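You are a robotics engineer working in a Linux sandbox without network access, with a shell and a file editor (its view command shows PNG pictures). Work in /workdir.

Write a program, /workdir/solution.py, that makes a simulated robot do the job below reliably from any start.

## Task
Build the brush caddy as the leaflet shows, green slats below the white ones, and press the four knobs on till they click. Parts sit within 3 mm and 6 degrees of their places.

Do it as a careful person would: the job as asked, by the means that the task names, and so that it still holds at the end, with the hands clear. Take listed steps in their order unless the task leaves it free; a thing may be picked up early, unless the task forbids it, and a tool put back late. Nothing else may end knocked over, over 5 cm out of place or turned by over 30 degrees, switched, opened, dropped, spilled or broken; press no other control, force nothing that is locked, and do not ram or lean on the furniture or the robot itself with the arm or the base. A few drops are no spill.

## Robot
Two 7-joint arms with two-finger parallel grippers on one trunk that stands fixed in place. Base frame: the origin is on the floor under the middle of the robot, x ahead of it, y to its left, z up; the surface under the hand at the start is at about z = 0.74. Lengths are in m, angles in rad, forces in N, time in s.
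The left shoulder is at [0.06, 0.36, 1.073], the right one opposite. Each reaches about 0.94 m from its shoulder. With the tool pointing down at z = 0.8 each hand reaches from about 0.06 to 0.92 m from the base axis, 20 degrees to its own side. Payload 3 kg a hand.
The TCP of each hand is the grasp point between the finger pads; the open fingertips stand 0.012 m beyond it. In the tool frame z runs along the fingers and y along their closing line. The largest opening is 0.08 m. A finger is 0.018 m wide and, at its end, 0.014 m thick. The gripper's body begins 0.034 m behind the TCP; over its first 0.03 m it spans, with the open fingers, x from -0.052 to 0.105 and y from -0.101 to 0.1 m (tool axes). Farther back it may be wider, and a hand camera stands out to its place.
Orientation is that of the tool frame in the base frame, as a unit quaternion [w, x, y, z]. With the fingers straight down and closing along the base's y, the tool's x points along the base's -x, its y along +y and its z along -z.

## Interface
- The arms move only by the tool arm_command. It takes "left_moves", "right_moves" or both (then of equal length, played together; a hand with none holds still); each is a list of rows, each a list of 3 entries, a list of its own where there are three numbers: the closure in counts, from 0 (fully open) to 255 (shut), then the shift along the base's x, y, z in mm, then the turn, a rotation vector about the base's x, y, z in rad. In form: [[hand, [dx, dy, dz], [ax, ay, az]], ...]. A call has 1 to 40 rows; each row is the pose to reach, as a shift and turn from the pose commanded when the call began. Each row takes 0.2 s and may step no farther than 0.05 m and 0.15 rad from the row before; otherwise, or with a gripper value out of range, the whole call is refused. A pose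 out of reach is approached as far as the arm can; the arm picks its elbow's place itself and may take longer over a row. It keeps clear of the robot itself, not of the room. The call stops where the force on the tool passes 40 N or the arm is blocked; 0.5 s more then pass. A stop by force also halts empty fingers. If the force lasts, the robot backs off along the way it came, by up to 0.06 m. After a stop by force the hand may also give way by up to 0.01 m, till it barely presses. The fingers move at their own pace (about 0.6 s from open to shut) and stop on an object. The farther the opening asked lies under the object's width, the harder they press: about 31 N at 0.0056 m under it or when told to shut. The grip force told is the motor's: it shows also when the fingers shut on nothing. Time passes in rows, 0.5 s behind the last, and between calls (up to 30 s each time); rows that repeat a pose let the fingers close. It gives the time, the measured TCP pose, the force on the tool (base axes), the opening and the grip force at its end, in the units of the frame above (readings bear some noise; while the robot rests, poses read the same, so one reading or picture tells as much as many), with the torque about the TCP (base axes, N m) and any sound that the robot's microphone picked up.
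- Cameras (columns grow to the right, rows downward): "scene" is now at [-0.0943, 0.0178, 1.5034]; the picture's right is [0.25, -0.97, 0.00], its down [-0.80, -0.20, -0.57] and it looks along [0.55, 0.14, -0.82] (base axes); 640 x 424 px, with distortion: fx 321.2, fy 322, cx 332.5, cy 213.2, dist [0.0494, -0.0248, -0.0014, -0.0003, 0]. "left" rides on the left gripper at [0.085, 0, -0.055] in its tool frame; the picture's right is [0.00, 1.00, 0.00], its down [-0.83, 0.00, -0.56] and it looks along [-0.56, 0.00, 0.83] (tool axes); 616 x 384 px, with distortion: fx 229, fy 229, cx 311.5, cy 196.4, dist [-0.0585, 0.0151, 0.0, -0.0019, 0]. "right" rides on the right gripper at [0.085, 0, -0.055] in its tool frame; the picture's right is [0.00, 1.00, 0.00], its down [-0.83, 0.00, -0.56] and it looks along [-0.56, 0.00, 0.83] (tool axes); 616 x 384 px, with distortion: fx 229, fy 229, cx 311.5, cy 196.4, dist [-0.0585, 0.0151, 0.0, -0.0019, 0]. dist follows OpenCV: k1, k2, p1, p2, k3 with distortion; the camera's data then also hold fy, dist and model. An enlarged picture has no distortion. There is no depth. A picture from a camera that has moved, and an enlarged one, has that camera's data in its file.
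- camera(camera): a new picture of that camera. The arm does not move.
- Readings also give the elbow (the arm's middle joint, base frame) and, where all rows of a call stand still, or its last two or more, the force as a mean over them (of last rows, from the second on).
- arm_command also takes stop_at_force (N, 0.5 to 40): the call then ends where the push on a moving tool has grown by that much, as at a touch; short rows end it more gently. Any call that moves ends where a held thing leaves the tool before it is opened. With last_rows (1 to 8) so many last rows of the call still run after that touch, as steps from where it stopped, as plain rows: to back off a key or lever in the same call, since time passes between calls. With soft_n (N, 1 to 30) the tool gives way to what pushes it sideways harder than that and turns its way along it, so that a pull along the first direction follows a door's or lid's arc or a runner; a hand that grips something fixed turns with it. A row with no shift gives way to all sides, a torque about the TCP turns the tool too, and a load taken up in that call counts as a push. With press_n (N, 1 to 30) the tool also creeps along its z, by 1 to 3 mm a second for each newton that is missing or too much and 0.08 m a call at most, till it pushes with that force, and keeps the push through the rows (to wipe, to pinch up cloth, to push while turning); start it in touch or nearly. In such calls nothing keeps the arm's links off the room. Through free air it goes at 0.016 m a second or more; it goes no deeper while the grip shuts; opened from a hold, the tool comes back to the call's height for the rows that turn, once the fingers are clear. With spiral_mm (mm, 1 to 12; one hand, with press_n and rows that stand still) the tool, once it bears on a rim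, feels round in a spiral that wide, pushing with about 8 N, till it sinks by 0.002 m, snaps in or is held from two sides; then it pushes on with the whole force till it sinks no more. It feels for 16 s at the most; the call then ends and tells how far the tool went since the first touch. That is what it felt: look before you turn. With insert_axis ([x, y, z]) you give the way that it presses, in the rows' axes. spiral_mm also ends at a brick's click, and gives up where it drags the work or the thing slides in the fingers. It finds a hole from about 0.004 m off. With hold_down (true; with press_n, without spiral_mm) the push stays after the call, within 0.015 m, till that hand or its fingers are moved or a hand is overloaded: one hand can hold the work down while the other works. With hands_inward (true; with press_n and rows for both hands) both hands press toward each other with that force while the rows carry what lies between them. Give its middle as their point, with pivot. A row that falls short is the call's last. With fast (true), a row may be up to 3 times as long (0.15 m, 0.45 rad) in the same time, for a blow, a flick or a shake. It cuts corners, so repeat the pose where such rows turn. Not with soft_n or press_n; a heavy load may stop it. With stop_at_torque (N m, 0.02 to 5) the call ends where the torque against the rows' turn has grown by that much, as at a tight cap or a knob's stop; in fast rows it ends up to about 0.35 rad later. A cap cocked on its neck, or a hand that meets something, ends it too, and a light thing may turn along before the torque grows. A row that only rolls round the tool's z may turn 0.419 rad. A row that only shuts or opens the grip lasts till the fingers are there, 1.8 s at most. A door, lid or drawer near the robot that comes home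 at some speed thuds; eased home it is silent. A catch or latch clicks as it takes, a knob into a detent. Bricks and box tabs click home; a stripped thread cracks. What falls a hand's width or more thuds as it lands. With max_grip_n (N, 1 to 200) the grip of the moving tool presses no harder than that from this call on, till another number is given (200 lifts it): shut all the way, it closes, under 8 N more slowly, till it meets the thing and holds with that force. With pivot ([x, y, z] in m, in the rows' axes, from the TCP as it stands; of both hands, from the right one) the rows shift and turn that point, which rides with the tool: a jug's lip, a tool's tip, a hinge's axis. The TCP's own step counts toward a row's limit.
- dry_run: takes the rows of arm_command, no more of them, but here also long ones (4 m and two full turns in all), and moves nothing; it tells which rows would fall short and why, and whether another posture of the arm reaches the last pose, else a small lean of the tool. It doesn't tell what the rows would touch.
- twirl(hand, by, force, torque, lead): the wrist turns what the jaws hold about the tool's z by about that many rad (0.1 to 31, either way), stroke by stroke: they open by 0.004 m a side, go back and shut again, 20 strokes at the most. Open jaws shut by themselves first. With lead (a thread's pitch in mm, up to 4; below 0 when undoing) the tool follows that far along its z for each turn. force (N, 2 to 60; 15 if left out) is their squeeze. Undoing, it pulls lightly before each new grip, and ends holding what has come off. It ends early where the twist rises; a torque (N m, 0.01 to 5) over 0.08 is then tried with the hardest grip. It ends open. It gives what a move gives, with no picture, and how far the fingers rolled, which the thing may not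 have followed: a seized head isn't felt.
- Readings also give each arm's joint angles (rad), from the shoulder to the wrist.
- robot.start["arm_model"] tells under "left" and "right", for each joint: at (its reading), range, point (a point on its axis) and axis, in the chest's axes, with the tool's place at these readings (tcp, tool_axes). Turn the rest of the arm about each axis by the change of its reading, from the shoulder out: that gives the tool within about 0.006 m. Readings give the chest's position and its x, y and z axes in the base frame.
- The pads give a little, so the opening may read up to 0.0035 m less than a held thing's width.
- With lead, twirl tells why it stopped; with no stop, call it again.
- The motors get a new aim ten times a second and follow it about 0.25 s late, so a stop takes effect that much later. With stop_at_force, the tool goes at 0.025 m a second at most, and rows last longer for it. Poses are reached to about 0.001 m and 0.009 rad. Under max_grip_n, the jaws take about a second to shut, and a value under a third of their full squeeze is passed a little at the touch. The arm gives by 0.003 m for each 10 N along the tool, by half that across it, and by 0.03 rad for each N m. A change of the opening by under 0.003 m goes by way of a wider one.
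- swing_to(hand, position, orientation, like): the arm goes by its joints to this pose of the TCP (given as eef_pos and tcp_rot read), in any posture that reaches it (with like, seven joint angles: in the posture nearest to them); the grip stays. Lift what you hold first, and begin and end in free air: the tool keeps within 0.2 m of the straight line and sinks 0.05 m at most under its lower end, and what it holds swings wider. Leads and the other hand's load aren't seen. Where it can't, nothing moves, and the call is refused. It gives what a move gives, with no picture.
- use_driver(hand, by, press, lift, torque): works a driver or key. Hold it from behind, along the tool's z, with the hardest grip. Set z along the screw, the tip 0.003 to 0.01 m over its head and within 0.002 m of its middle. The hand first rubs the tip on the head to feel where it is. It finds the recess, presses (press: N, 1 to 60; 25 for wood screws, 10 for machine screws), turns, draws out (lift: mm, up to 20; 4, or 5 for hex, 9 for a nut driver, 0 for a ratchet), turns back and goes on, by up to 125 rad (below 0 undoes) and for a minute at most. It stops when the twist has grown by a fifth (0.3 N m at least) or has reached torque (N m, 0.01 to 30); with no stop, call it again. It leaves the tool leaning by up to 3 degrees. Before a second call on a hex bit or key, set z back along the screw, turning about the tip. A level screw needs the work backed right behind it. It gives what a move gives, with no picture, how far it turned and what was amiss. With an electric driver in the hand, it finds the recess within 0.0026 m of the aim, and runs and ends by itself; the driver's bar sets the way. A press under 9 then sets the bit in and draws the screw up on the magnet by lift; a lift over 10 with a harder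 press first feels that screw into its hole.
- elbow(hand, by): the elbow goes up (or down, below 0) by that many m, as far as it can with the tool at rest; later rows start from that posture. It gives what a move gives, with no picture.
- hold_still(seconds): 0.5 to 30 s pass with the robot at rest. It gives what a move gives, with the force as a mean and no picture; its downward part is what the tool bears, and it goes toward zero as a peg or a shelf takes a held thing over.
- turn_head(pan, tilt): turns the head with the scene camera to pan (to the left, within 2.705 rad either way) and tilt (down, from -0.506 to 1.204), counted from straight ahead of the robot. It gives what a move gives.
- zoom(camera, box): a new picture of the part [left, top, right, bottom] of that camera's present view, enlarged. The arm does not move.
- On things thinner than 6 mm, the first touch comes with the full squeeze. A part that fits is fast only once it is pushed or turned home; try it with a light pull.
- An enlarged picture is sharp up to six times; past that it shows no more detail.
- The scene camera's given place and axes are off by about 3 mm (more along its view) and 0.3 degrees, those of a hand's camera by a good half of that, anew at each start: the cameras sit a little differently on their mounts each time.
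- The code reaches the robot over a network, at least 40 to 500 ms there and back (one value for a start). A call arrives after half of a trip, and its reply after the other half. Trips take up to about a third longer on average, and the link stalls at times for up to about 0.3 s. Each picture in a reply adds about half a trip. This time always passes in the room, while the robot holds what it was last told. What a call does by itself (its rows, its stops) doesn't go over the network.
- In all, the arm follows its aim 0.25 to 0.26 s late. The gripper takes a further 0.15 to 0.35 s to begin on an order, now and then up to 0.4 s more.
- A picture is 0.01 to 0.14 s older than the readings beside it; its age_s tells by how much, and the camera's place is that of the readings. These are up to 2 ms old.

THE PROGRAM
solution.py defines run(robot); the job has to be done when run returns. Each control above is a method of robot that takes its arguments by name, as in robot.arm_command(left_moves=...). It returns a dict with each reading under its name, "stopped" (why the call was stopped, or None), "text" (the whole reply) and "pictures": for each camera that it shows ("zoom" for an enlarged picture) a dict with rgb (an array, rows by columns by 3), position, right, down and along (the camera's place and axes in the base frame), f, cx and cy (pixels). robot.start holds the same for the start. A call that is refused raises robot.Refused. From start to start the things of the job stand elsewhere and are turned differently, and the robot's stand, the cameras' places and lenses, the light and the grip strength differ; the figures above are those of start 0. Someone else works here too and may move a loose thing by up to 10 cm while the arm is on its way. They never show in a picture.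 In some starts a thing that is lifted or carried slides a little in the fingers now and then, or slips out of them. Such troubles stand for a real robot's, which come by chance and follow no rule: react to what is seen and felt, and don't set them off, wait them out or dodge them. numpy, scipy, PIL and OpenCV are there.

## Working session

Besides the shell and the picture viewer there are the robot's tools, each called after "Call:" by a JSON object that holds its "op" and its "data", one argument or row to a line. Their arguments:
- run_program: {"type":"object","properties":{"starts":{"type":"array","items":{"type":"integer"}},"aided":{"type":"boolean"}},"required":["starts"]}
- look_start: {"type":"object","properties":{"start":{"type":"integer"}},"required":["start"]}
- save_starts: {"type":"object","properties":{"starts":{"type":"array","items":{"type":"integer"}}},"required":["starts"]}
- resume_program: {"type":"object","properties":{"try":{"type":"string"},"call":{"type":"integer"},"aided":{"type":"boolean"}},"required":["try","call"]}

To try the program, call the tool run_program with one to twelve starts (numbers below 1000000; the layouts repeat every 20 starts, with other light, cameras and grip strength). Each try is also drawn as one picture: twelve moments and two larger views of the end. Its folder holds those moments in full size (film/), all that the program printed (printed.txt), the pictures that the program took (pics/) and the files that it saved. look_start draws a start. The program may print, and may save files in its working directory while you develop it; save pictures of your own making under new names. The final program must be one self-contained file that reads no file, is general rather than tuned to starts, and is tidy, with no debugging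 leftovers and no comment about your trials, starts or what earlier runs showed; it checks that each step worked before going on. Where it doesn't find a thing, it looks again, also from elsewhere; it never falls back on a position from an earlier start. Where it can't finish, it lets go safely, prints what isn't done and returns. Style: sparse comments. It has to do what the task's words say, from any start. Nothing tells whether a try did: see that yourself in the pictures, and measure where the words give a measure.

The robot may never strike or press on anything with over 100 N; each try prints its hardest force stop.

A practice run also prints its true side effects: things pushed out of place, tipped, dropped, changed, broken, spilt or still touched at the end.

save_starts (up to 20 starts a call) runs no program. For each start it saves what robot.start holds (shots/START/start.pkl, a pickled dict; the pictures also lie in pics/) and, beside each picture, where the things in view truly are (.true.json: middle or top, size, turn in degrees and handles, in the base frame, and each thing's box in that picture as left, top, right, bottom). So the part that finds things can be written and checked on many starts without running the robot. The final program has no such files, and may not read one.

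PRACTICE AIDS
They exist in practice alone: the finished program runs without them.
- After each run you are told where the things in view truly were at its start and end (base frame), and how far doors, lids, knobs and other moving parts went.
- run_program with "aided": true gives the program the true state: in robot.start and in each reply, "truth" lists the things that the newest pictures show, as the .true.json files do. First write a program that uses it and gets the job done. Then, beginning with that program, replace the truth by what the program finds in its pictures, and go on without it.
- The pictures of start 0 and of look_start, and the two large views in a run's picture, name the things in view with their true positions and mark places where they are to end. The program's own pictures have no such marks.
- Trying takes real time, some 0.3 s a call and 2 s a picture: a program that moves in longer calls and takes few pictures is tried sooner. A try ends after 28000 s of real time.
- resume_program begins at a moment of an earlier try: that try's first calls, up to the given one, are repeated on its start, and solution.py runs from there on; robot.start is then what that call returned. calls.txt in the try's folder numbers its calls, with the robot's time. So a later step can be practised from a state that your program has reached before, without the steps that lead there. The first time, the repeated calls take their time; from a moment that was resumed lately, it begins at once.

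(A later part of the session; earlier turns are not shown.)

```bash
cd /workdir; grep -v 'swing\|caddy d\|held \|spot\|noroute' /tmp/sim209.txt | tail -150 | head -24 | cut -c1-150; echo ----; grep -v 'swing\|caddy d\|held \|spot' /tmp/sim202.txt | tail -30 | cut -c1-150; echo ---; grep TROUBLE /tmp/sim211.txt | cut -c1-150
```

```text
 1350.6   down -2.00 of 0.00 [-0.8  0.3  0.4] [ 0.01  0.02 -0.02] 
 1357.0   seated d[0. 0. 0.] r[ 0.  0. -0.] 0.90
 1357.0 PLAN knob [ 0.5  -0.37  0.75] 2.78 ['r178']
 1370.8   closed 23.50 [-0.8  0.3  0.4] d[-0.  0. -0.] r[0. 0. 0.]
 1373.0  ON (np.float64(1.2), ['r0'], array([-92., -58., 118.]))
 1373.0 INJECT knob
 1374.0 TROUBLE the knob slipped out of the right hand 
 1413.3   found knob [ 0.51 -0.31  0.75] [-1.  0.  0.]
 1433.2   missing []
 1433.2 PLAN knob [ 0.59 -0.27  0.75] 2.78 ['r120']
 1447.2   closed 23.50 [-0.8  0.3  0.4] d[-0.  0. -0.] r[ 0. -0. -0.]
 1449.4  ON (np.float64(1.2), ['r0'], array([-92., -58., 118.]))
 1461.6   aimed 0 d[0. 0. 0.] r[ 0.  0. -0.]
 1464.8   down -2.00 of 0.00 [-0.8  0.3  0.4] [ 0.01  0.02 -0.02] 
 1467.4   pressed -2.00 [-0.8  0.3  0.4] snap
 1472.8 PLAN knob [ 0.32 -0.29  0.75] 5.51 ['r208']
 1486.1   closed 23.50 [-0.8  0.3  0.4] d[-0.  0.  0.] r[-0. -0.  0.]
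 1488.3  ON (np.float64(1.1), ['r0'], array([ 92.,  58., 118.]))
 1501.5   aimed 0 d[0. 0. 0.] r[ 0.  0. -0.]
 1504.7   down -2.00 of 0.00 [-0.8  0.3  0.4] [ 0.01  0.02 -0.02] 
 1507.3   pressed -2.00 [-0.8  0.3  0.4] snap
 1512.7 PLAN knob [ 0.51 -0.31  0.75] 18.50 ['r16', 'l525']
 1528.5   closed 23.50 [-0.8  0.3  0.4] d[-0. -0. -0.] r[-0.  0. -0.]
 1530.7  ON (np.float64(11.1), ['r0', 'l544'], array([ 92., -58., 118.]))
----
 1820.4 SHIFT knob [0.53 0.16 0.75] 1000000.00
 1843.1   closed 23.00 [-0.5 -0.3 -0.5] d[ 0. -0. -0.] r[ 0. -0. -0.]
 1862.9 TROUBLE there was no good place to put the knob down 
 1900.1   found knob [0.53 0.16 0.75] [-0.63  0.   -0.78]
 1918.5   missing []
 1918.5 SHIFT knob [0.53 0.16 0.75] 1000000.00
 1941.2   closed 23.00 [-0.5 -0.3 -0.5] d[ 0. -0. -0.] r[ 0. -0. -0.]
 1961.0 TROUBLE there was no good place to put the knob down 
 2000.9   found knob [0.53 0.16 0.75] [-0.63  0.   -0.78]
 2019.0   missing []
 2019.0 SHIFT knob [0.53 0.16 0.75] 1000000.00
 2041.8   closed 23.00 [-0.5 -0.3 -0.5] d[ 0. -0. -0.] r[ 0. -0. -0.]
 2061.6 TROUBLE there was no good place to put the knob down 
 2099.2   found knob [0.53 0.16 0.75] [-0.63  0.   -0.78]
 2117.6   missing []
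 2117.6 SHIFT knob [0.53 0.16 0.75] 1000000.00
 2140.3   closed 23.00 [-0.5 -0.3 -0.5] d[ 0. -0. -0.] r[ 0. -0. -0.]
 2160.1 TROUBLE there was no good place to put the knob down 
 2198.6   found knob [0.53 0.16 0.75] [-0.63  0.   -0.78]
 2217.1   missing []
 2217.1 SHIFT knob [0.53 0.16 0.75] 1000000.00
 2239.8   closed 23.00 [-0.5 -0.3 -0.5] d[ 0. -0. -0.] r[ 0. -0. -0.]
 2259.6 TROUBLE there was no good place to put the knob down 
 2271.5   noroute left [0.71 0.12 1.09] ['recover', 'survey', '<genexpr>']
 2290.4   noroute right [ 0.71 -0.12  1.09] ['recover', 'survey', '<genexpr>']
 2298.1   found knob [0.53 0.16 0.75] [-0.63  0.   -0.78]
 2316.4   missing []
 2316.4 SHIFT knob [0.53 0.16 0.75] 1000000.00
 2339.2   closed 23.00 [-0.5 -0.3 -0.5] d[ 0. -0. -0.] r[ 0. -0. -0.]
 2359.0 TROUBLE there was no good place to put the knob down 
---
  224.2 TROUBLE moved 
  340.1 TROUBLE the green long slat slipped out of the left hand 
  789.1 TROUBLE the white short slat slipped out of the right hand 
  880.4 TROUBLE the white long slat slipped out of the left hand 
 1256.8 TROUBLE the top rail slipped out of the left hand 
 1354.2 TROUBLE the knob slipped out of the right hand 
 1484.6 TROUBLE the knob slipped out of the right hand 
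 1609.3 TROUBLE there was no good place to put the knob down 
 1692.0 TROUBLE there was no good place to put the knob down 
 1911.3 TROUBLE there was no good place to put the knob down 
 1994.7 TROUBLE there was no good place to put the knob down 
```

```bash
cd /workdir; ls; ls src dev; wc -l src/*; cat dev/x_drop.py
```

```text
dev
mont.py
pics
runs
shots
solution.py
src
start0
dev:
build.py
cut.sh
e1.py
e10.py
e11.py
e12.py
e2.py
e3.py
e4.py
e5.py
e6.py
e7.py
e8.py
e9.py
grid.py
hooks.py
lg.sh
meas.py
show.py
show2.py
sim.py
sim2.py
sub.py
t1.py
t10.py
t11.py
t12.py
t13.py
t14.py
t15.py
t16.py
t17.py
t18.py
t19.py
t2.py
t20.py
t21.py
t22.py
t23.py
t24.py
t25.py
t26.py
t27.py
t28.py
t3.py
t4.py
t5.py
t6.py
t7.py
t8.py
t9.py
tl.py
x_drop.py
x_swing.py
xlib.py

src:
10_geo.py
20_models.py
30_view.py
40_find.py
45_hunt.py
50_arm.py
60_plan.py
65_drag.py
70_job.py
   159 src/10_geo.py
   184 src/20_models.py
   248 src/30_view.py
   150 src/40_find.py
   153 src/45_hunt.py
   207 src/50_arm.py
   257 src/60_plan.py
   135 src/65_drag.py
   887 src/70_job.py
  2380 total
# practice only: lets go of parts in mid-swing to exercise the recovery
_plain, _plan, _dice = Rig.swing, {}, []
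_ODDS = lambda thing: 0.4 if thing.shape is KNOB else 0.2
def _dropping(self, hand, T, posture, *more):
    job = _J[0]
    if not _dice:
        _dice.append(np.random.default_rng(int(abs(self.robot.start["pictures"]["left"]["position"][0]) * 1e6) + int(self.robot.start["pictures"]["left"]["rgb"].sum())))
    if hand in job.held and not any(getattr(_J, "x", [])):
        thing, rng = job.held[hand][0], _dice[0]
        if id(thing) not in _plan:
            _plan[id(thing)] = [thing, rng.integers(0, 3) if rng.random() < _ODDS(thing) and not hasattr(thing, "again") and len(job.caddy()) not in _plan else -1]
        _plan[id(thing)][1] -= 1
        if _plan[id(thing)][1] == -1:
            _plan[len(job.caddy())] = 1
            q = self.posture(hand); n = int((0.8 + 1.6 * np.abs(posture - q).max()) / 0.2) + 1
            u = np.arange(1, n + 1) / n; u = (3 * u ** 2 - 2 * u ** 3)[:, None]
            path, start = self.arms[hand].forward(q + u * (posture - q))[0], self.pose(hand)
            cut = rng.integers(0, n - 1); path = path[:cut + 4]
            rows = [[255 if k < cut else counts(self.width(hand) + 0.012), ((P - start)[:3, 3] / MM).tolist(), rotvec(P[:3, :3] @ start[:3, :3].T).tolist()] for k, P in enumerate(path)]
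            self.call("arm_command", **{f"{hand}_moves": rows}, fast=True)
            self.jaws(hand, 0)
            note("INJECT", thing, (self.pose(hand) @ job.held[hand][1])[:3, 3], "hazard", job.hazard(self.pose(hand)[:3, 3]), cut, n)
            return "the held thing left the tool"
    return _plain(self, hand, T, posture, *more)
Rig.swing = _dropping
```

```bash
cd /workdir; cat src/70_job.py
```

```text
# ---------------------------------------------------------------- moving about

PARKED = {h: frame([0.28, 0.56 * SIDE[h], 1.12], DOWN) for h in HANDS}
CRUISE = TABLE + 0.095
RING = np.array([(x * 0.2, y * 0.165, 0) for x in (-1, 0, 1) for y in (-1, 0, 1) if x or y])


def look_pose(P, far, yaw, elevation):
    """The tool's pose that has its camera look at a point from that far, in that direction (degrees)."""
    lens = turn(Z, yaw) @ turn(Y, elevation - np.arcsin(CAMERA[2, 2]) / DEG) @ frame(R=DOWN @ CAMERA[:3, :3])
    return shifted(lens, P - far * lens[:3, 2]) @ inv(CAMERA)


def around(things, margin):
    return hulls(things).grown(margin).corners().reshape(-1, 3)


def bearing(v):
    return np.arctan2(v[1], v[0]) / DEG


class Mover:
    """Moves the hands, and what they hold, among the known things."""

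    def __init__(self, robot):
        self.rig = Rig(robot)
        self.arms, self.things, self.lost, self.held = self.rig.arms, [], [], {}
        self.floor = self.site = self.outline = None

    def carry(self, stopped=None):
        for hand, (thing, G) in self.held.items():
            thing.T = self.rig.pose(hand) @ G
            if self.rig.width(hand) < 5 * MM or "left the tool" in (stopped or ""):
                self.held.clear()
                self.lose(thing)
                self.rig.jaws(hand, self.rig.width(hand) + 5 * MM)
                raise Trouble(f"the {thing} slipped out of the {hand} hand")

    def lose(self, thing):
        self.things.remove(thing)
        self.lost.append(thing)

    def unheld(self):
        return [t for t in self.things if all(t is not held for held, _ in self.held.values())]

    def body(self, hand):
        load = [thing.shape.hull.at(G) for h, (thing, G) in self.held.items() if h == hand]
        return Boxes.join([gripper(self.rig.width(hand)), *load])

    def free(self, hand, path):
        """Free distance round the hand and its load at each pose."""
        other, load = OTHER[hand], [thing for h, (thing, _) in self.held.items() if h == hand]
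        room = Boxes.join([hulls(self.things, load), BASES.grown(-BERTH), gripper(self.rig.width(other)).at(self.rig.pose(other))])
        body = self.body(hand).at(path)
        return np.minimum(body.gap(room), body.lowest() - TABLE)

    def clear_of(self, hand, T, least=0.0, way=Z):
        """The nearest pose from T along that way, at least that far, with free room all round."""
        column = shifted(T, (least + np.arange(0, 0.2, 0.005))[:, None] * way)
        return column[np.argmax(self.free(hand, column) > BERTH)]

    def margins(self, hand, postures, bases):
        """The tool's poses, and the room to spare round the hand, the forearm and between the arms."""
        path, limbs = self.arms[hand].forward(postures)[0], self.arms[hand].limbs(postures)
        return path, np.stack([self.free(hand, path) - BERTH + 3 * MM, limb_room(limbs, Boxes.join([hulls(self.things), bases])),
                               limb_gap(limbs, self.rig.limbs(OTHER[hand]))], 1)

    def hazard(self, P):
        """How much a part at these points hangs over the caddy or beyond the work area."""
        beside = (np.abs((P[..., :2] - self.floor.T[:2, 3]) @ self.floor.T[:2, :2]) - FLOOR.hull.half[0, :2]).max(-1)
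        return ramp(beside, 0.07, 0) + ramp(inward(self.outline, P), 0.02, -0.04)

    def waypoints(self, hand, ends):
        outward = SIDE[hand] * Y
        stops = [*ends, PARKED[hand], *(frame([x, y * SIDE[hand], 1.1], rot(Z * yaw * SIDE[hand]) @ DOWN)
                                        for x, y in ((0.45, 0.05), (0.5, 0.4)) for yaw in (-2, -0.5, 1))]
        for T in ends:
            stops += [shifted(T, d) for d in (*np.outer((0.04, 0.08, 0.13, 0.19, 0.27), Z), -0.07 * T[:3, 2],
                                              0.07 * (Z - T[:3, 2]), 0.12 * outward, 0.12 * (outward + Z), 0.08 * (Z - outward), 0.1 * (X + Z))]
            stops += [frame(T[:3, 3] + up * Z, rot(Z * yaw_of(T[:3, :3])) @ DOWN) for up in (0.08, 0.19)]
            if hand in self.held:
                middle = (T @ self.held[hand][1])[:3, 3] * [1, 1, 0] + self.body(hand).at(T).lowest() * Z
                stops += [shifted(T, P + up * Z - middle) for P in apply(self.floor.T, RING) for up in (0.125, 0.185)]
        return np.array(stops)

    def tolls(self, hand, postures):
        """What the swing from each posture to each other one costs: its time, and carrying a load where it should not be."""
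        times = 1.2 + 1.6 * np.abs(postures[:, None] - postures).max(2)
        if hand not in self.held:
            return times
        ways = np.linspace(postures[:, None], postures[None], 9)
        P = (self.arms[hand].forward(ways.reshape(-1, 7))[0] @ self.held[hand][1])[:, :2, 3].reshape(ways.shape[:3] + (2,))
        return times + 60 * (np.linalg.norm(P[1:] - P[:-1], axis=3) * self.hazard((P[1:] + P[:-1]) / 2)).sum(0)

    def route(self, hand, goal, bases=BASES):
        """The best chain of free swings (pose, posture before, posture after) to the goal, or None."""
        ends = np.array([self.rig.pose(hand), goal])
        stops = self.waypoints(hand, ends)
        postures, play = self.arms[hand].solve(stops)
        postures[0], play[0] = self.rig.posture(hand), 1
        spare = self.margins(hand, postures, bases)[1]
        least = np.minimum(spare[:2].min(0) - [2 * MM, 5 * MM, 5 * MM], 0)
        usable = (play > 0.05) & (spare >= least).all(1)
        if not usable[1] or (spare[1] < [-4 * MM, -0.01, -0.01]).any():
            return None

        def passable(i, j):
            path, spare = self.margins(hand, between(postures[i], postures[j], 0.03), bases)
            P, chord = path[:, :3, 3], unit((stops[j] - stops[i])[:3, 3])
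            afield = np.linalg.norm(P[:, None, :2] - ends[:, :2, 3], axis=2).min(1) > 0.04
            return ((spare >= least).all() and np.linalg.norm(P - P[0] - np.outer((P - P[0]) @ chord, chord), axis=1).max() < 0.16
                    and P[:, 2].min() > P[[0, -1], 2].min() - 0.03 and (self.body(hand).at(path).lowest()[afield] > CRUISE).all())

        stops, postures = stops[usable], postures[usable]
        tolls, good = self.tolls(hand, postures), set()
        while (before := dijkstra(tolls, indices=0, return_predecessors=True)[1])[1] >= 0:
            chain = [1]
            while chain[0]:
                chain.insert(0, before[chain[0]])
            for leg in zip(chain, chain[1:]):
                if leg not in good and not passable(*leg):
                    tolls[leg] = np.inf
                    break
                good.add(leg)
            else:
                return [(stops[j], postures[i], postures[j]) for i, j in zip(chain, chain[1:])]
        return None

    def travel(self, hand, goal, may_ask=True):
        far, angle = apart(self.rig.pose(hand), goal)
        if far < 0.01 and angle < 0.05:
            return
        self.back_off(hand)
        legs = self.route(hand, goal)
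        if not legs and may_ask and OTHER[hand] not in self.held:
            self.travel(OTHER[hand], PARKED[OTHER[hand]], False)
            legs = self.route(hand, goal)
        if not legs and abs(self.rig.posture(hand)[2]) > 0.3:
            self.carry(self.rig.call("elbow", hand=hand, by=0.2))
            legs = self.route(hand, goal)
        legs = legs or self.route(hand, goal, BASES.grown(-0.05))  # the arm itself keeps clear of these
        if not legs:
            raise Trouble(f"the {hand} hand has no free way")
        for T, start, end in legs:
            stopped = self.rig.swing(hand, T, start, end)
            self.carry(stopped)
            far, angle = apart(self.rig.pose(hand), T)
            note("  swing", hand, T[:3, 3], "off", far / MM, angle / DEG, "dq", np.abs(end - self.rig.posture(hand)).max())
            if stopped or far > 0.012 or angle > 0.08:
                raise Trouble(f"the {hand} hand did not get through")

    def ease(self, hand, goal, way=Z, pace=4 * MM, guard=6, tip=np.zeros(3)):
        """A slow move onto a line along that way and on to the goal; tells whether it got there untouched."""
        now = self.rig.pose(hand)
        if apart(now, goal)[1] < 0.7 * DEG:
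            goal = frame(goal[:3, 3] + (goal - now)[:3, :3] @ tip, now[:3, :3])
        onto = shifted(goal, way * ((now - goal)[:3, 3] @ way))
        path = np.concatenate([line(now, onto, pace)[:-1], line(onto, goal, pace)])
        stopped = self.rig.follow(hand, path, soft_n=30, stop_at_force=guard)
        self.carry(stopped)
        return not stopped

    def back_off(self, hand, least=0.0, way=Z):
        T = self.rig.pose(hand)
        if least or self.free(hand, T) < BERTH - 4 * MM:
            if not self.ease(hand, self.clear_of(hand, T, least, way), way, 5 * MM, 12):
                raise Trouble(f"the {hand} hand caught on something")

    def park(self, hand):
        self.travel(hand, PARKED[hand])

    def picture(self, hand, points=None):
        view = self.rig.picture(hand, points)
        self.carry()
        return view

    def glance(self, hand, points, far, yaws, elevation, subject=()):
        """A picture of the points from about one of these directions; None if the hand gets to no such place."""
        P, other = (points.min(0) + points.max(0)) / 2, OTHER[hand]
        grid = np.array(list(itertools.product(yaws, range(-45, 46, 15), range(-30, 31, 15), (1, 1.3))))
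        grid = grid[(elevation + grid[:, 2] > 10) & (elevation + grid[:, 2] < 100)]
        tools = np.array([look_pose(P, far * more, yaw + aside, elevation + up) for yaw, aside, up, more in grid])
        cost = (np.linalg.norm(grid[:, 1:3], axis=1) / 10 + grid[:, 3] * 5 + tight(self.free(hand, tools), 0.025, 0.03)
                + strain(self.arms[hand], tools, obstacles(self.things)))
        cost += tight(limb_gap(self.arms[hand].limbs(self.arms[hand].solve(tools)[0]), self.rig.limbs(other)), 0.03, 0.08)
        screen = Boxes.join([hulls(self.things, subject), gripper(self.rig.width(other)).at(self.rig.pose(other))])
        for k in np.flatnonzero(cost < NEVER / 2) if subject else ():
            cost[k] += 12 * screen.hide(points, (tools[k] @ CAMERA)[:3, 3]).mean()
        self.back_off(hand)
        for k in np.argsort(cost)[:8]:
            if cost[k] < NEVER / 2 and self.route(hand, tools[k]):
                self.travel(hand, tools[k])
                return self.picture(hand, points)
        return None


# ---------------------------------------------------------------- keeping track of things

SURE = 0.6
CLEARLY = 0.15


def lacking(things, wanted=SETTING + PARTS):
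    counts = [(s, c, n - sum((t.shape, t.colour) == (s, c) for t in things)) for s, c, n in wanted]
    return [entry for entry in counts if entry[2] > 0]


def is_lacking(thing, things):
    return any((thing.shape, thing.colour) == entry[:2] for entry in lacking(things))


class Watcher(Mover):
    """Finds the things and keeps their places up to date."""

    def __init__(self, robot):
        super().__init__(robot)
        self.steps, self.surveys = leaflet_steps(), 0

    def caddy(self):
        return [self.floor, *(slot.thing for step in self.steps for slot in step if slot.thing)]

    def loose(self):
        return [t for t in self.things if t.shape in GRIPS and t not in self.caddy()]

    def open_slots(self):
        """The empty slots of the first step that is not complete."""
        return next(filter(None, ([slot for slot in step if not slot.thing] for step in self.steps)), [])

    def survey(self):
        """Pictures of the whole table from well above it, each time from other places."""
        views, aside = [], 0.04 * np.sin(self.surveys * np.array([2.4, 1.3]))
        self.surveys += 1
        for hand in HANDS:
            self.park(OTHER[hand])
            for x, y in np.array([(0.36, 0.42), (0.62, 0.42), (0.62, 0.14), (0.36, 0.14)]) + aside:
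                self.back_off(hand)
                tools = (look_pose(np.array([x - back, y * SIDE[hand], 1.17]), 0, 0, 78) for back in (0, 0.04, 0.08))
                for tool in itertools.islice((T for T in tools if self.route(hand, T)), 1):
                    self.travel(hand, tool)
                    views.append(self.picture(hand))
        return views

    def inspect(self, P):
        """Closer pictures of the table round a point."""
        hand = HANDS[int(P[1] < 0)]
        self.park(OTHER[hand])
        points = np.r_[P[:2], TABLE + 0.03] + CORNERS * [0.13, 0.13, 0.03]
        views = [self.glance(hand, points, 0.27, [yaw * SIDE[hand]], elevation) for yaw, elevation in ((-150, 70), (-50, 60), (50, 70))]
        return [view for view in views if view]

    def examine(self, knob):
        """Finds out which way up a knob lies."""
        hand = HANDS[int(knob.T[1, 3] < 0)]
        self.park(OTHER[hand])
        views = [self.glance(hand, around([knob], 0.01), 0.16, [yaw * SIDE[hand]], 45, [knob]) for yaw in (-150, -50, 60)]
        if any(views):
            orient([view for view in views if view], knob, self.things)

    def prepare(self):
        overview = self.survey()
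        self.things = identify(overview, SETTING + PARTS, [])
        note("found", len(self.things), min([t.fit for t in self.things], default=0))
        if lacking(self.things, SETTING):
            overview += self.survey()
            self.things = identify(overview, SETTING + PARTS, [])
        self.floor = next((t for t in self.things if t.shape is FLOOR), None)
        if not self.floor:
            raise Trouble("the caddy's floor is not in sight")
        self.site, self.outline = self.floor.T, outline_of(around(self.things, 0))
        views = []
        for hand in HANDS[::-1]:
            self.park(OTHER[hand])
            for far, yaw, elevation in ((0.36, 30, 85), (0.19, 10, 60), (0.19, -170, 60), (0.36, -150, 85)):
                views.append(self.glance(hand, around([self.floor], 0.005), far, [yaw * SIDE[hand]], elevation))
        views = [view for view in views if view]
        calibrate(views, self.floor, self.things, self.rig.mounts)
        note("calibrated", [round(agreement([v], self.floor, self.things), 2) for v in views], *(delta(np.eye(4), self.rig.mounts[h]) for h in HANDS))
        if min(agreement([view], self.floor, self.things) for view in views) < 0.35:
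            self.rig.mounts.update(dict.fromkeys(HANDS, np.eye(4)))
            self.floor = None
            raise Trouble("the caddy's floor does not stay in its place")
        self.review(overview)
        return True

    def review(self, views):
        """Checks where the loose things are, and searches for those that are elsewhere."""
        doubtful = []
        for thing in [t for t in self.things if t.shape is not HOLDER and t not in self.caddy()]:
            start = thing.T
            thing.fit = settle_on(nearest(views, thing.centre()), thing, self.things, (3, 2, 1.5), 0.005)
            if thing.fit < 0.3 and thing.shape is LEAFLET:
                thing.T = start
            elif thing.fit < SURE and thing.shape is not LEAFLET:
< truncated lines 296-592 >
...t a rim."""
        a = np.arange(8) * np.pi / 4
        loop = np.vstack([np.column_stack([np.cos(a), np.sin(a)]) * size, [0, 0]]) @ (self.floor.T @ slot.T)[:3, :2].T
        self.carry(self.rig.follow(hand, shifted(self.rig.pose(hand), loop), press_n=3, insert_axis=[0, 0, -1]))

    def insert(self, hand, slot, short):
        """Lowers the part from over its slot; tells whether it went in."""
        thing, depth = self.held[hand][0], short or -2 * MM

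        def height():
            return (thing.T - self.floor.T @ slot.T)[2, 3]

        def sink(to, pace, guard):
            return height() < to + MM or self.ease(hand, shifted(self.rig.pose(hand), (to - height()) * Z), Z, pace, guard)

        def clicked():
            return "snap" in self.rig.heard or "click" in self.rig.heard

        for size in [*WIGGLES, None]:
            if sink(max(slot.entry - 0.018, depth), 1.2 * MM, 3):
                sink(depth, 2.5 * MM, 4)
            note("  down", height() / MM, "of", short / MM, self.rig.force(hand), np.array(self.rig.read[f"{hand}_torque"]), self.rig.heard)
            if slot.shape is KNOB and height() < 6 * MM:
                sink(height() - 8 * MM, 1 * MM, 8 if clicked() else 22)
                note("  pressed", height() / MM, self.rig.force(hand), self.rig.heard)
            if clicked() if slot.shape is KNOB else height() < short + 3 * MM:
                return True
            if size is not None:
                self.wiggle(hand, slot, size)
                note("  wiggled", height() / MM, self.rig.force(hand), self.rig.heard)
        return False

    def seat(self, hand, seating):
        slot, j = seating.slot, seating.grip_like(hand, 0)
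        thing, planned = self.held[hand][0], seating.grips.T[j]
        self.held[hand], self.rig.heard = (thing, inv(planned)), ""

        def tool(above):
            return shifted(self.floor.T @ slot.T, (slot.entry + above) * Z) @ inv(self.held[hand][1])

        self.park(OTHER[hand])
        self.travel(hand, self.clear_of(hand, tool(0), 0.015))
        for again in (False, True):
            for above, helped in ((0.008, again or slot.shape is HANDLE), (0.003, False)):
                self.take_aim(hand, helped)
                far, angle = apart(planned, inv(self.held[hand][1]))
                if far > 3 * MM or angle > 4 * DEG:
                    return self.back_off(hand)
                self.ease(hand, tool(above), pace=2.5 * MM, guard=4, tip=apply(self.held[hand][1], slot.shape.foot[None])[0])
            note("  aimed", int(again), delta(tool(above), self.rig.pose(hand)))
            if self.insert(hand, slot, seating.short[j]):
                slot.thing, thing.T = thing, self.floor.T @ slot.T
                self.let_go(hand)
                return self.check(hand, slot)
            self.back_off(hand, (tool(0.012) - self.rig.pose(hand))[2, 3])
        raise Trouble(f"the {thing} does not go in")

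    def check(self, hand, slot):
        """Makes sure that the part has come to rest in its place; if not, it counts as loose again."""
        thing, views = slot.thing, [self.picture(hand)]
        self.track_caddy(views[0])
        if slot.shape is KNOB:
            return
        home, slot.thing = thing.T, None
        tries = [(shifted(home, up * Z), WIDE if up else TIGHT, 0.05 * (up > 0)) for up in np.arange(0, slot.slack + 0.006, 0.005)]
        outside = bearing(self.floor.T[:3, :3] @ -slot.T[:3, 3])
        for elevation in (None, 40, 70):
            if elevation and (view := self.glance(hand, around([thing], 0.03), 0.25, [outside, outside + 180], elevation, [thing])):
                self.register(view)
                views.append(view)
            share = best_fit(views, thing, self.things, np.eye(3), np.array([1, 1, 3, 10, 10, 30]) * MM, tries)
            if slot.shape is POST and share > SURE:
                find_grooves(views, thing, self.things)
            note("  seated", delta(home, thing.T), share)
            if share > SURE and slot.holds(thing, self.floor):
                slot.thing, thing.T = thing, home
                return
            fitted, thing.T = thing.T, home
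        thing.T = fitted
        if share < SURE:
            self.lose(thing)
        raise Trouble(f"the {thing} did not settle in its place")


# ---------------------------------------------------------------- the job

class Job(Handler):
    def __init__(self, robot):
        super().__init__(robot)
        self.shunned, self.attempt = [], None

    def doubt(self, hand, tools):
        """An extra cost for poses like those at which this hand has failed."""
        likeness = [(np.abs(tools - T)[:, :3] * [1, 1, 1, 20]).sum((1, 2)) < 1.2 for h, T in self.shunned if h == hand]
        return 6 * sum(likeness)

    def seatings(self, grips, slots):
        return [Seating(self.arms, grips, slot, self.floor, self.unheld(), self.doubt) for slot in slots if slot.shape is grips.shape]

    def starts(self, parts, things):
        return [(t, hand, cost + self.doubt(hand, t.T @ GRIPS[t.shape].T))
                for t in parts for hand, cost in pick_costs(self.arms, t, things).items()]

    def go_on(self, slots):
        """The next action with the part in hand."""
        (hand, (thing, G)), = self.held.items()
        grips = GRIPS[thing.shape].besides(inv(G))
        start = np.where(np.arange(len(grips.T)), NEVER, 0)
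        slots = [slot for slot in slots if slot.colour == thing.colour and not self.strays()]
        plan = cheapest(self.arms, grips, [(thing, hand, start)], self.seatings(grips, slots), self.things)
        note(" ON", plan and (round(plan[0], 1), [h[0] + str(k) for h, k in plan[1]], (plan[3].slot.T[:3, 3] / MM).round()))
        if not plan:
            return self.set_down(hand)
        _, chain, _, seating = plan
        self.attempt = chain[-1][0], self.floor.T @ seating.slot.T @ grips.T[seating.grip_like(*chain[-1])]
        if len(chain) > 1:
            self.hand_over(hand, grips.T[chain[1][1]], grips.width[chain[1][1]])
        else:
            self.seat(hand, seating)

    def fetch(self, slots):
        """Takes the handiest part for one of the slots, or else makes one handy."""
        kinds = {slot.shape: [t for t in self.loose() if (t.shape, t.colour) == (slot.shape, slot.colour)] for slot in slots}
        seatings = {shape: self.seatings(GRIPS[shape], slots) for shape in kinds}
        for shape, parts in kinds.items():
            plan = cheapest(self.arms, GRIPS[shape], self.starts(parts, self.things), seatings[shape], self.things)
            if plan:
                note("PLAN", plan[2], plan[2].centre(), plan[0], [h[0] + str(k) for h, k in plan[1]])
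                return self.take(plan[2], *plan[1][0])

        def handy(thing, things):
            return cheapest(self.arms, GRIPS[thing.shape], self.starts([thing], things), seatings[thing.shape], things)

        parts = list(itertools.chain(*kinds.values()))
        above = [t for t in self.loose() if any(covers(t, part) for part in parts)]
        beside = [t for t in self.loose() if t not in parts and any(t.hull().gap(part.hull()) < 0.02 for part in parts)]
        if not (any(self.slide(t, handy) for t in parts) or any(map(self.shift, parts + above))
                or any(map(self.shove, parts)) or any(map(self.shift, beside))):
            raise Trouble(f"there is no way to take a {slots[0]}")

    def take(self, thing, hand, k):
        grips = GRIPS[thing.shape]
        self.attempt = hand, thing.T @ grips.T[k]
        self.pick(hand, thing, grips.T[k], grips.width[k])

    def slide(self, thing, good, coming=()):
        """Drags a part to a place that is good, if there is one."""
        others = [t for t in [*self.things, *coming] if t is not thing]
        if thing.shape is KNOB:
            return False
        slide = Slide(self.arms, self.doubt, thing, self.things, self.outline, coming)
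        found = slide.search(lambda T: good(Thing(thing.shape, thing.colour, T), others))
        note("DRAG", thing, thing.centre(), found and (found[0], [(h, L[:2, 3]) for h, _, L in found[1]]))
        if found:
            hand, touch, _ = found[1][0]
            self.attempt = hand, slide.start @ touch
            self.drag(thing, slide.part, found[1])
        return bool(found)

    def effort(self, thing, things):
        return min(cost.min() for _, _, cost in self.starts([thing], things))

    def shift(self, thing, coming=()):
        """Takes a part by any grip, or else drags it to where it can be taken; tells whether either is possible."""
        _, hand, cost = min(self.starts([thing], self.things), key=lambda start: start[2].min())
        note("SHIFT", thing, thing.centre(), cost.min())
        if cost.min() < NEVER / 2:
            self.take(thing, hand, cost.argmin())
            return True
        if thing.shape is KNOB:
            return self.pluck(thing, coming)
        return self.slide(thing, lambda t, things: self.effort(t, things) < NEVER / 2, coming)

    def pluck(self, knob, coming):
        """Moves a knob that lies awry to a roomier place, holding it like a ball; tells whether that is possible."""
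        ball = Thing(KNOB, knob.colour, frame(knob.T[:3, 3]))
        _, hand, cost = min(self.starts([ball], [t for t in self.things if t is not knob]), key=lambda start: start[2].min())
        if cost.min() > NEVER / 2:
            return False
        self.attempt = hand, ball.T @ GRIPS[KNOB].T[cost.argmin()]
        self.pick(hand, knob, inv(knob.T) @ self.attempt[1], 23.5 * MM)
        if self.held:
            self.set_down(hand, coming)
        return True

    def shove(self, thing):
        """Draws the caddy a little aside, if that brings a part beside it within reach; tells whether it does."""
        caddy, rest = self.caddy(), [t for t in self.things if t not in self.caddy()]
        starts = [start for start in self.starts(caddy[1:], self.things) if start[2].min() < NEVER / 2]
        least = min(hulls(caddy).gap(obstacles(rest)) - 0.5 * MM, 4 * MM)
        for far, way in itertools.product((0.02, 0.03, 0.04), circle(1, 0, 16) / MM) if starts else ():
            path = frame(np.outer(np.linspace(0, far, 9), way))
            moved = [Thing(t.shape, t.colour, path[-1] @ t.T) for t in caddy]
            if (apart(moved[0].T, self.site)[0] < 0.043 and hulls(caddy).at(path).gap(obstacles(rest)).min() > least
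                    and self.effort(thing, rest + moved) < 12):
                part, hand, cost = min(starts, key=lambda start: start[2].min())
                note("SHOVE", part, hand, far * way)
                self.tow(hand, part, cost.argmin(), path[-1])
                return True
        return False

    def clear_ground(self):
        """Moves those parts aside that the caddy's walls would put out of reach."""
        fixed = [t for t in self.things if t not in self.loose() or t.shape is HANDLE]
        for thing in self.loose():
            before = itertools.takewhile(lambda step: all((s.shape, s.colour) != (thing.shape, thing.colour) for s in step), self.steps)
            coming = [Thing(s.shape, s.colour, self.floor.T @ s.T) for step in before for s in step]
            then = [t for t in fixed if t is not thing and all(t.shape is not c.shape for c in coming)] + coming
            if not coming or self.effort(thing, then) < NEVER / 2:
                continue
            if thing.shape is KNOB or not Slide(self.arms, self.doubt, thing, then, self.outline).search(lambda T: True):
                self.shift(thing, coming)
                for hand in list(self.held):
                    self.set_down(hand, coming)
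        return True

    def strays(self):
        """Loose parts in or on the caddy."""
        space = Boxes.spans((-107, 107, -73, 73, 0, 200)).at(self.floor.T)
        return [t for t in self.loose() if t in self.unheld() and t.hull().gap(space) < -2 * MM]

    def retrieve(self, strays):
        """Gets a part out of the caddy; where slats bar the way, one of these is to come out first."""
        if not any(self.shift(t) for t in sorted(strays, key=lambda t: self.effort(t, self.things))):
            filled = [[slot for slot in step if slot.thing] for step in self.steps]
            slats = [slot for slot in next(filter(None, filled[::-1]), []) if slot.shape in (LONG, SHORT)]
            if not slats:
                raise Trouble(f"the {strays[0]} lies in the caddy out of reach")
            min(slats, key=lambda slot: self.effort(strays[0], [t for t in self.things if t is not slot.thing])).thing = None
            note("UNDO")

    def recover(self):
        for hand in sorted(HANDS, key=lambda h: h in self.held):
            if hand in self.held:
                self.set_down(hand)
            self.park(hand)
        if self.floor:
            views = self.survey()
            self.find_caddy(views)
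            self.review(views)

    def persist(self, action):
        """Repeats an action till it tells that it is done, taking stock after each trouble."""
        troubles, upset = 0, False
        for _ in range(40):
            try:
                if upset:
                    self.recover()
                upset, self.attempt = False, None
                if action():
                    return
            except FAULTS as trouble:
                note("TROUBLE", trouble, "" if isinstance(trouble, Trouble) else traceback.format_exc())
                self.shunned += [self.attempt] if self.attempt else []
                troubles, upset, self.attempt = troubles + 1, True, None
                if troubles > 6:
                    raise
        raise Trouble("the work does not get on")

    def advance(self, count):
        """One action toward a caddy of that many parts; tells whether it has them."""
        if len(self.caddy()) >= count:
            return True
        if self.held:
            self.go_on(self.open_slots())
        elif strays := self.strays():
            self.retrieve(strays)
        else:
            self.fetch(self.open_slots())
        return len(self.caddy()) >= count

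    def build(self):
        self.persist(self.prepare)
        self.persist(self.clear_ground)
        while self.open_slots():
            self.persist(functools.partial(self.advance, len(self.caddy()) + 1))

    def withdraw(self):
        for hand in list(self.held):
            with contextlib.suppress(*FAULTS):
                self.set_down(hand)
        for hand in HANDS * 2:
            with contextlib.suppress(*FAULTS):
                self.park(hand)


def run(robot):
    job = Job(robot)
    try:
        job.build()
        note("DONE")
    except FAULTS as trouble:
        note("GAVE UP", trouble)
        left = collections.Counter(str(slot) for step in job.steps for slot in step if not slot.thing)
        print(f"Stopped because {trouble}. Not fitted: " + ", ".join(f"{n} x {name}" for name, n in left.items()))
    job.withdraw()
```

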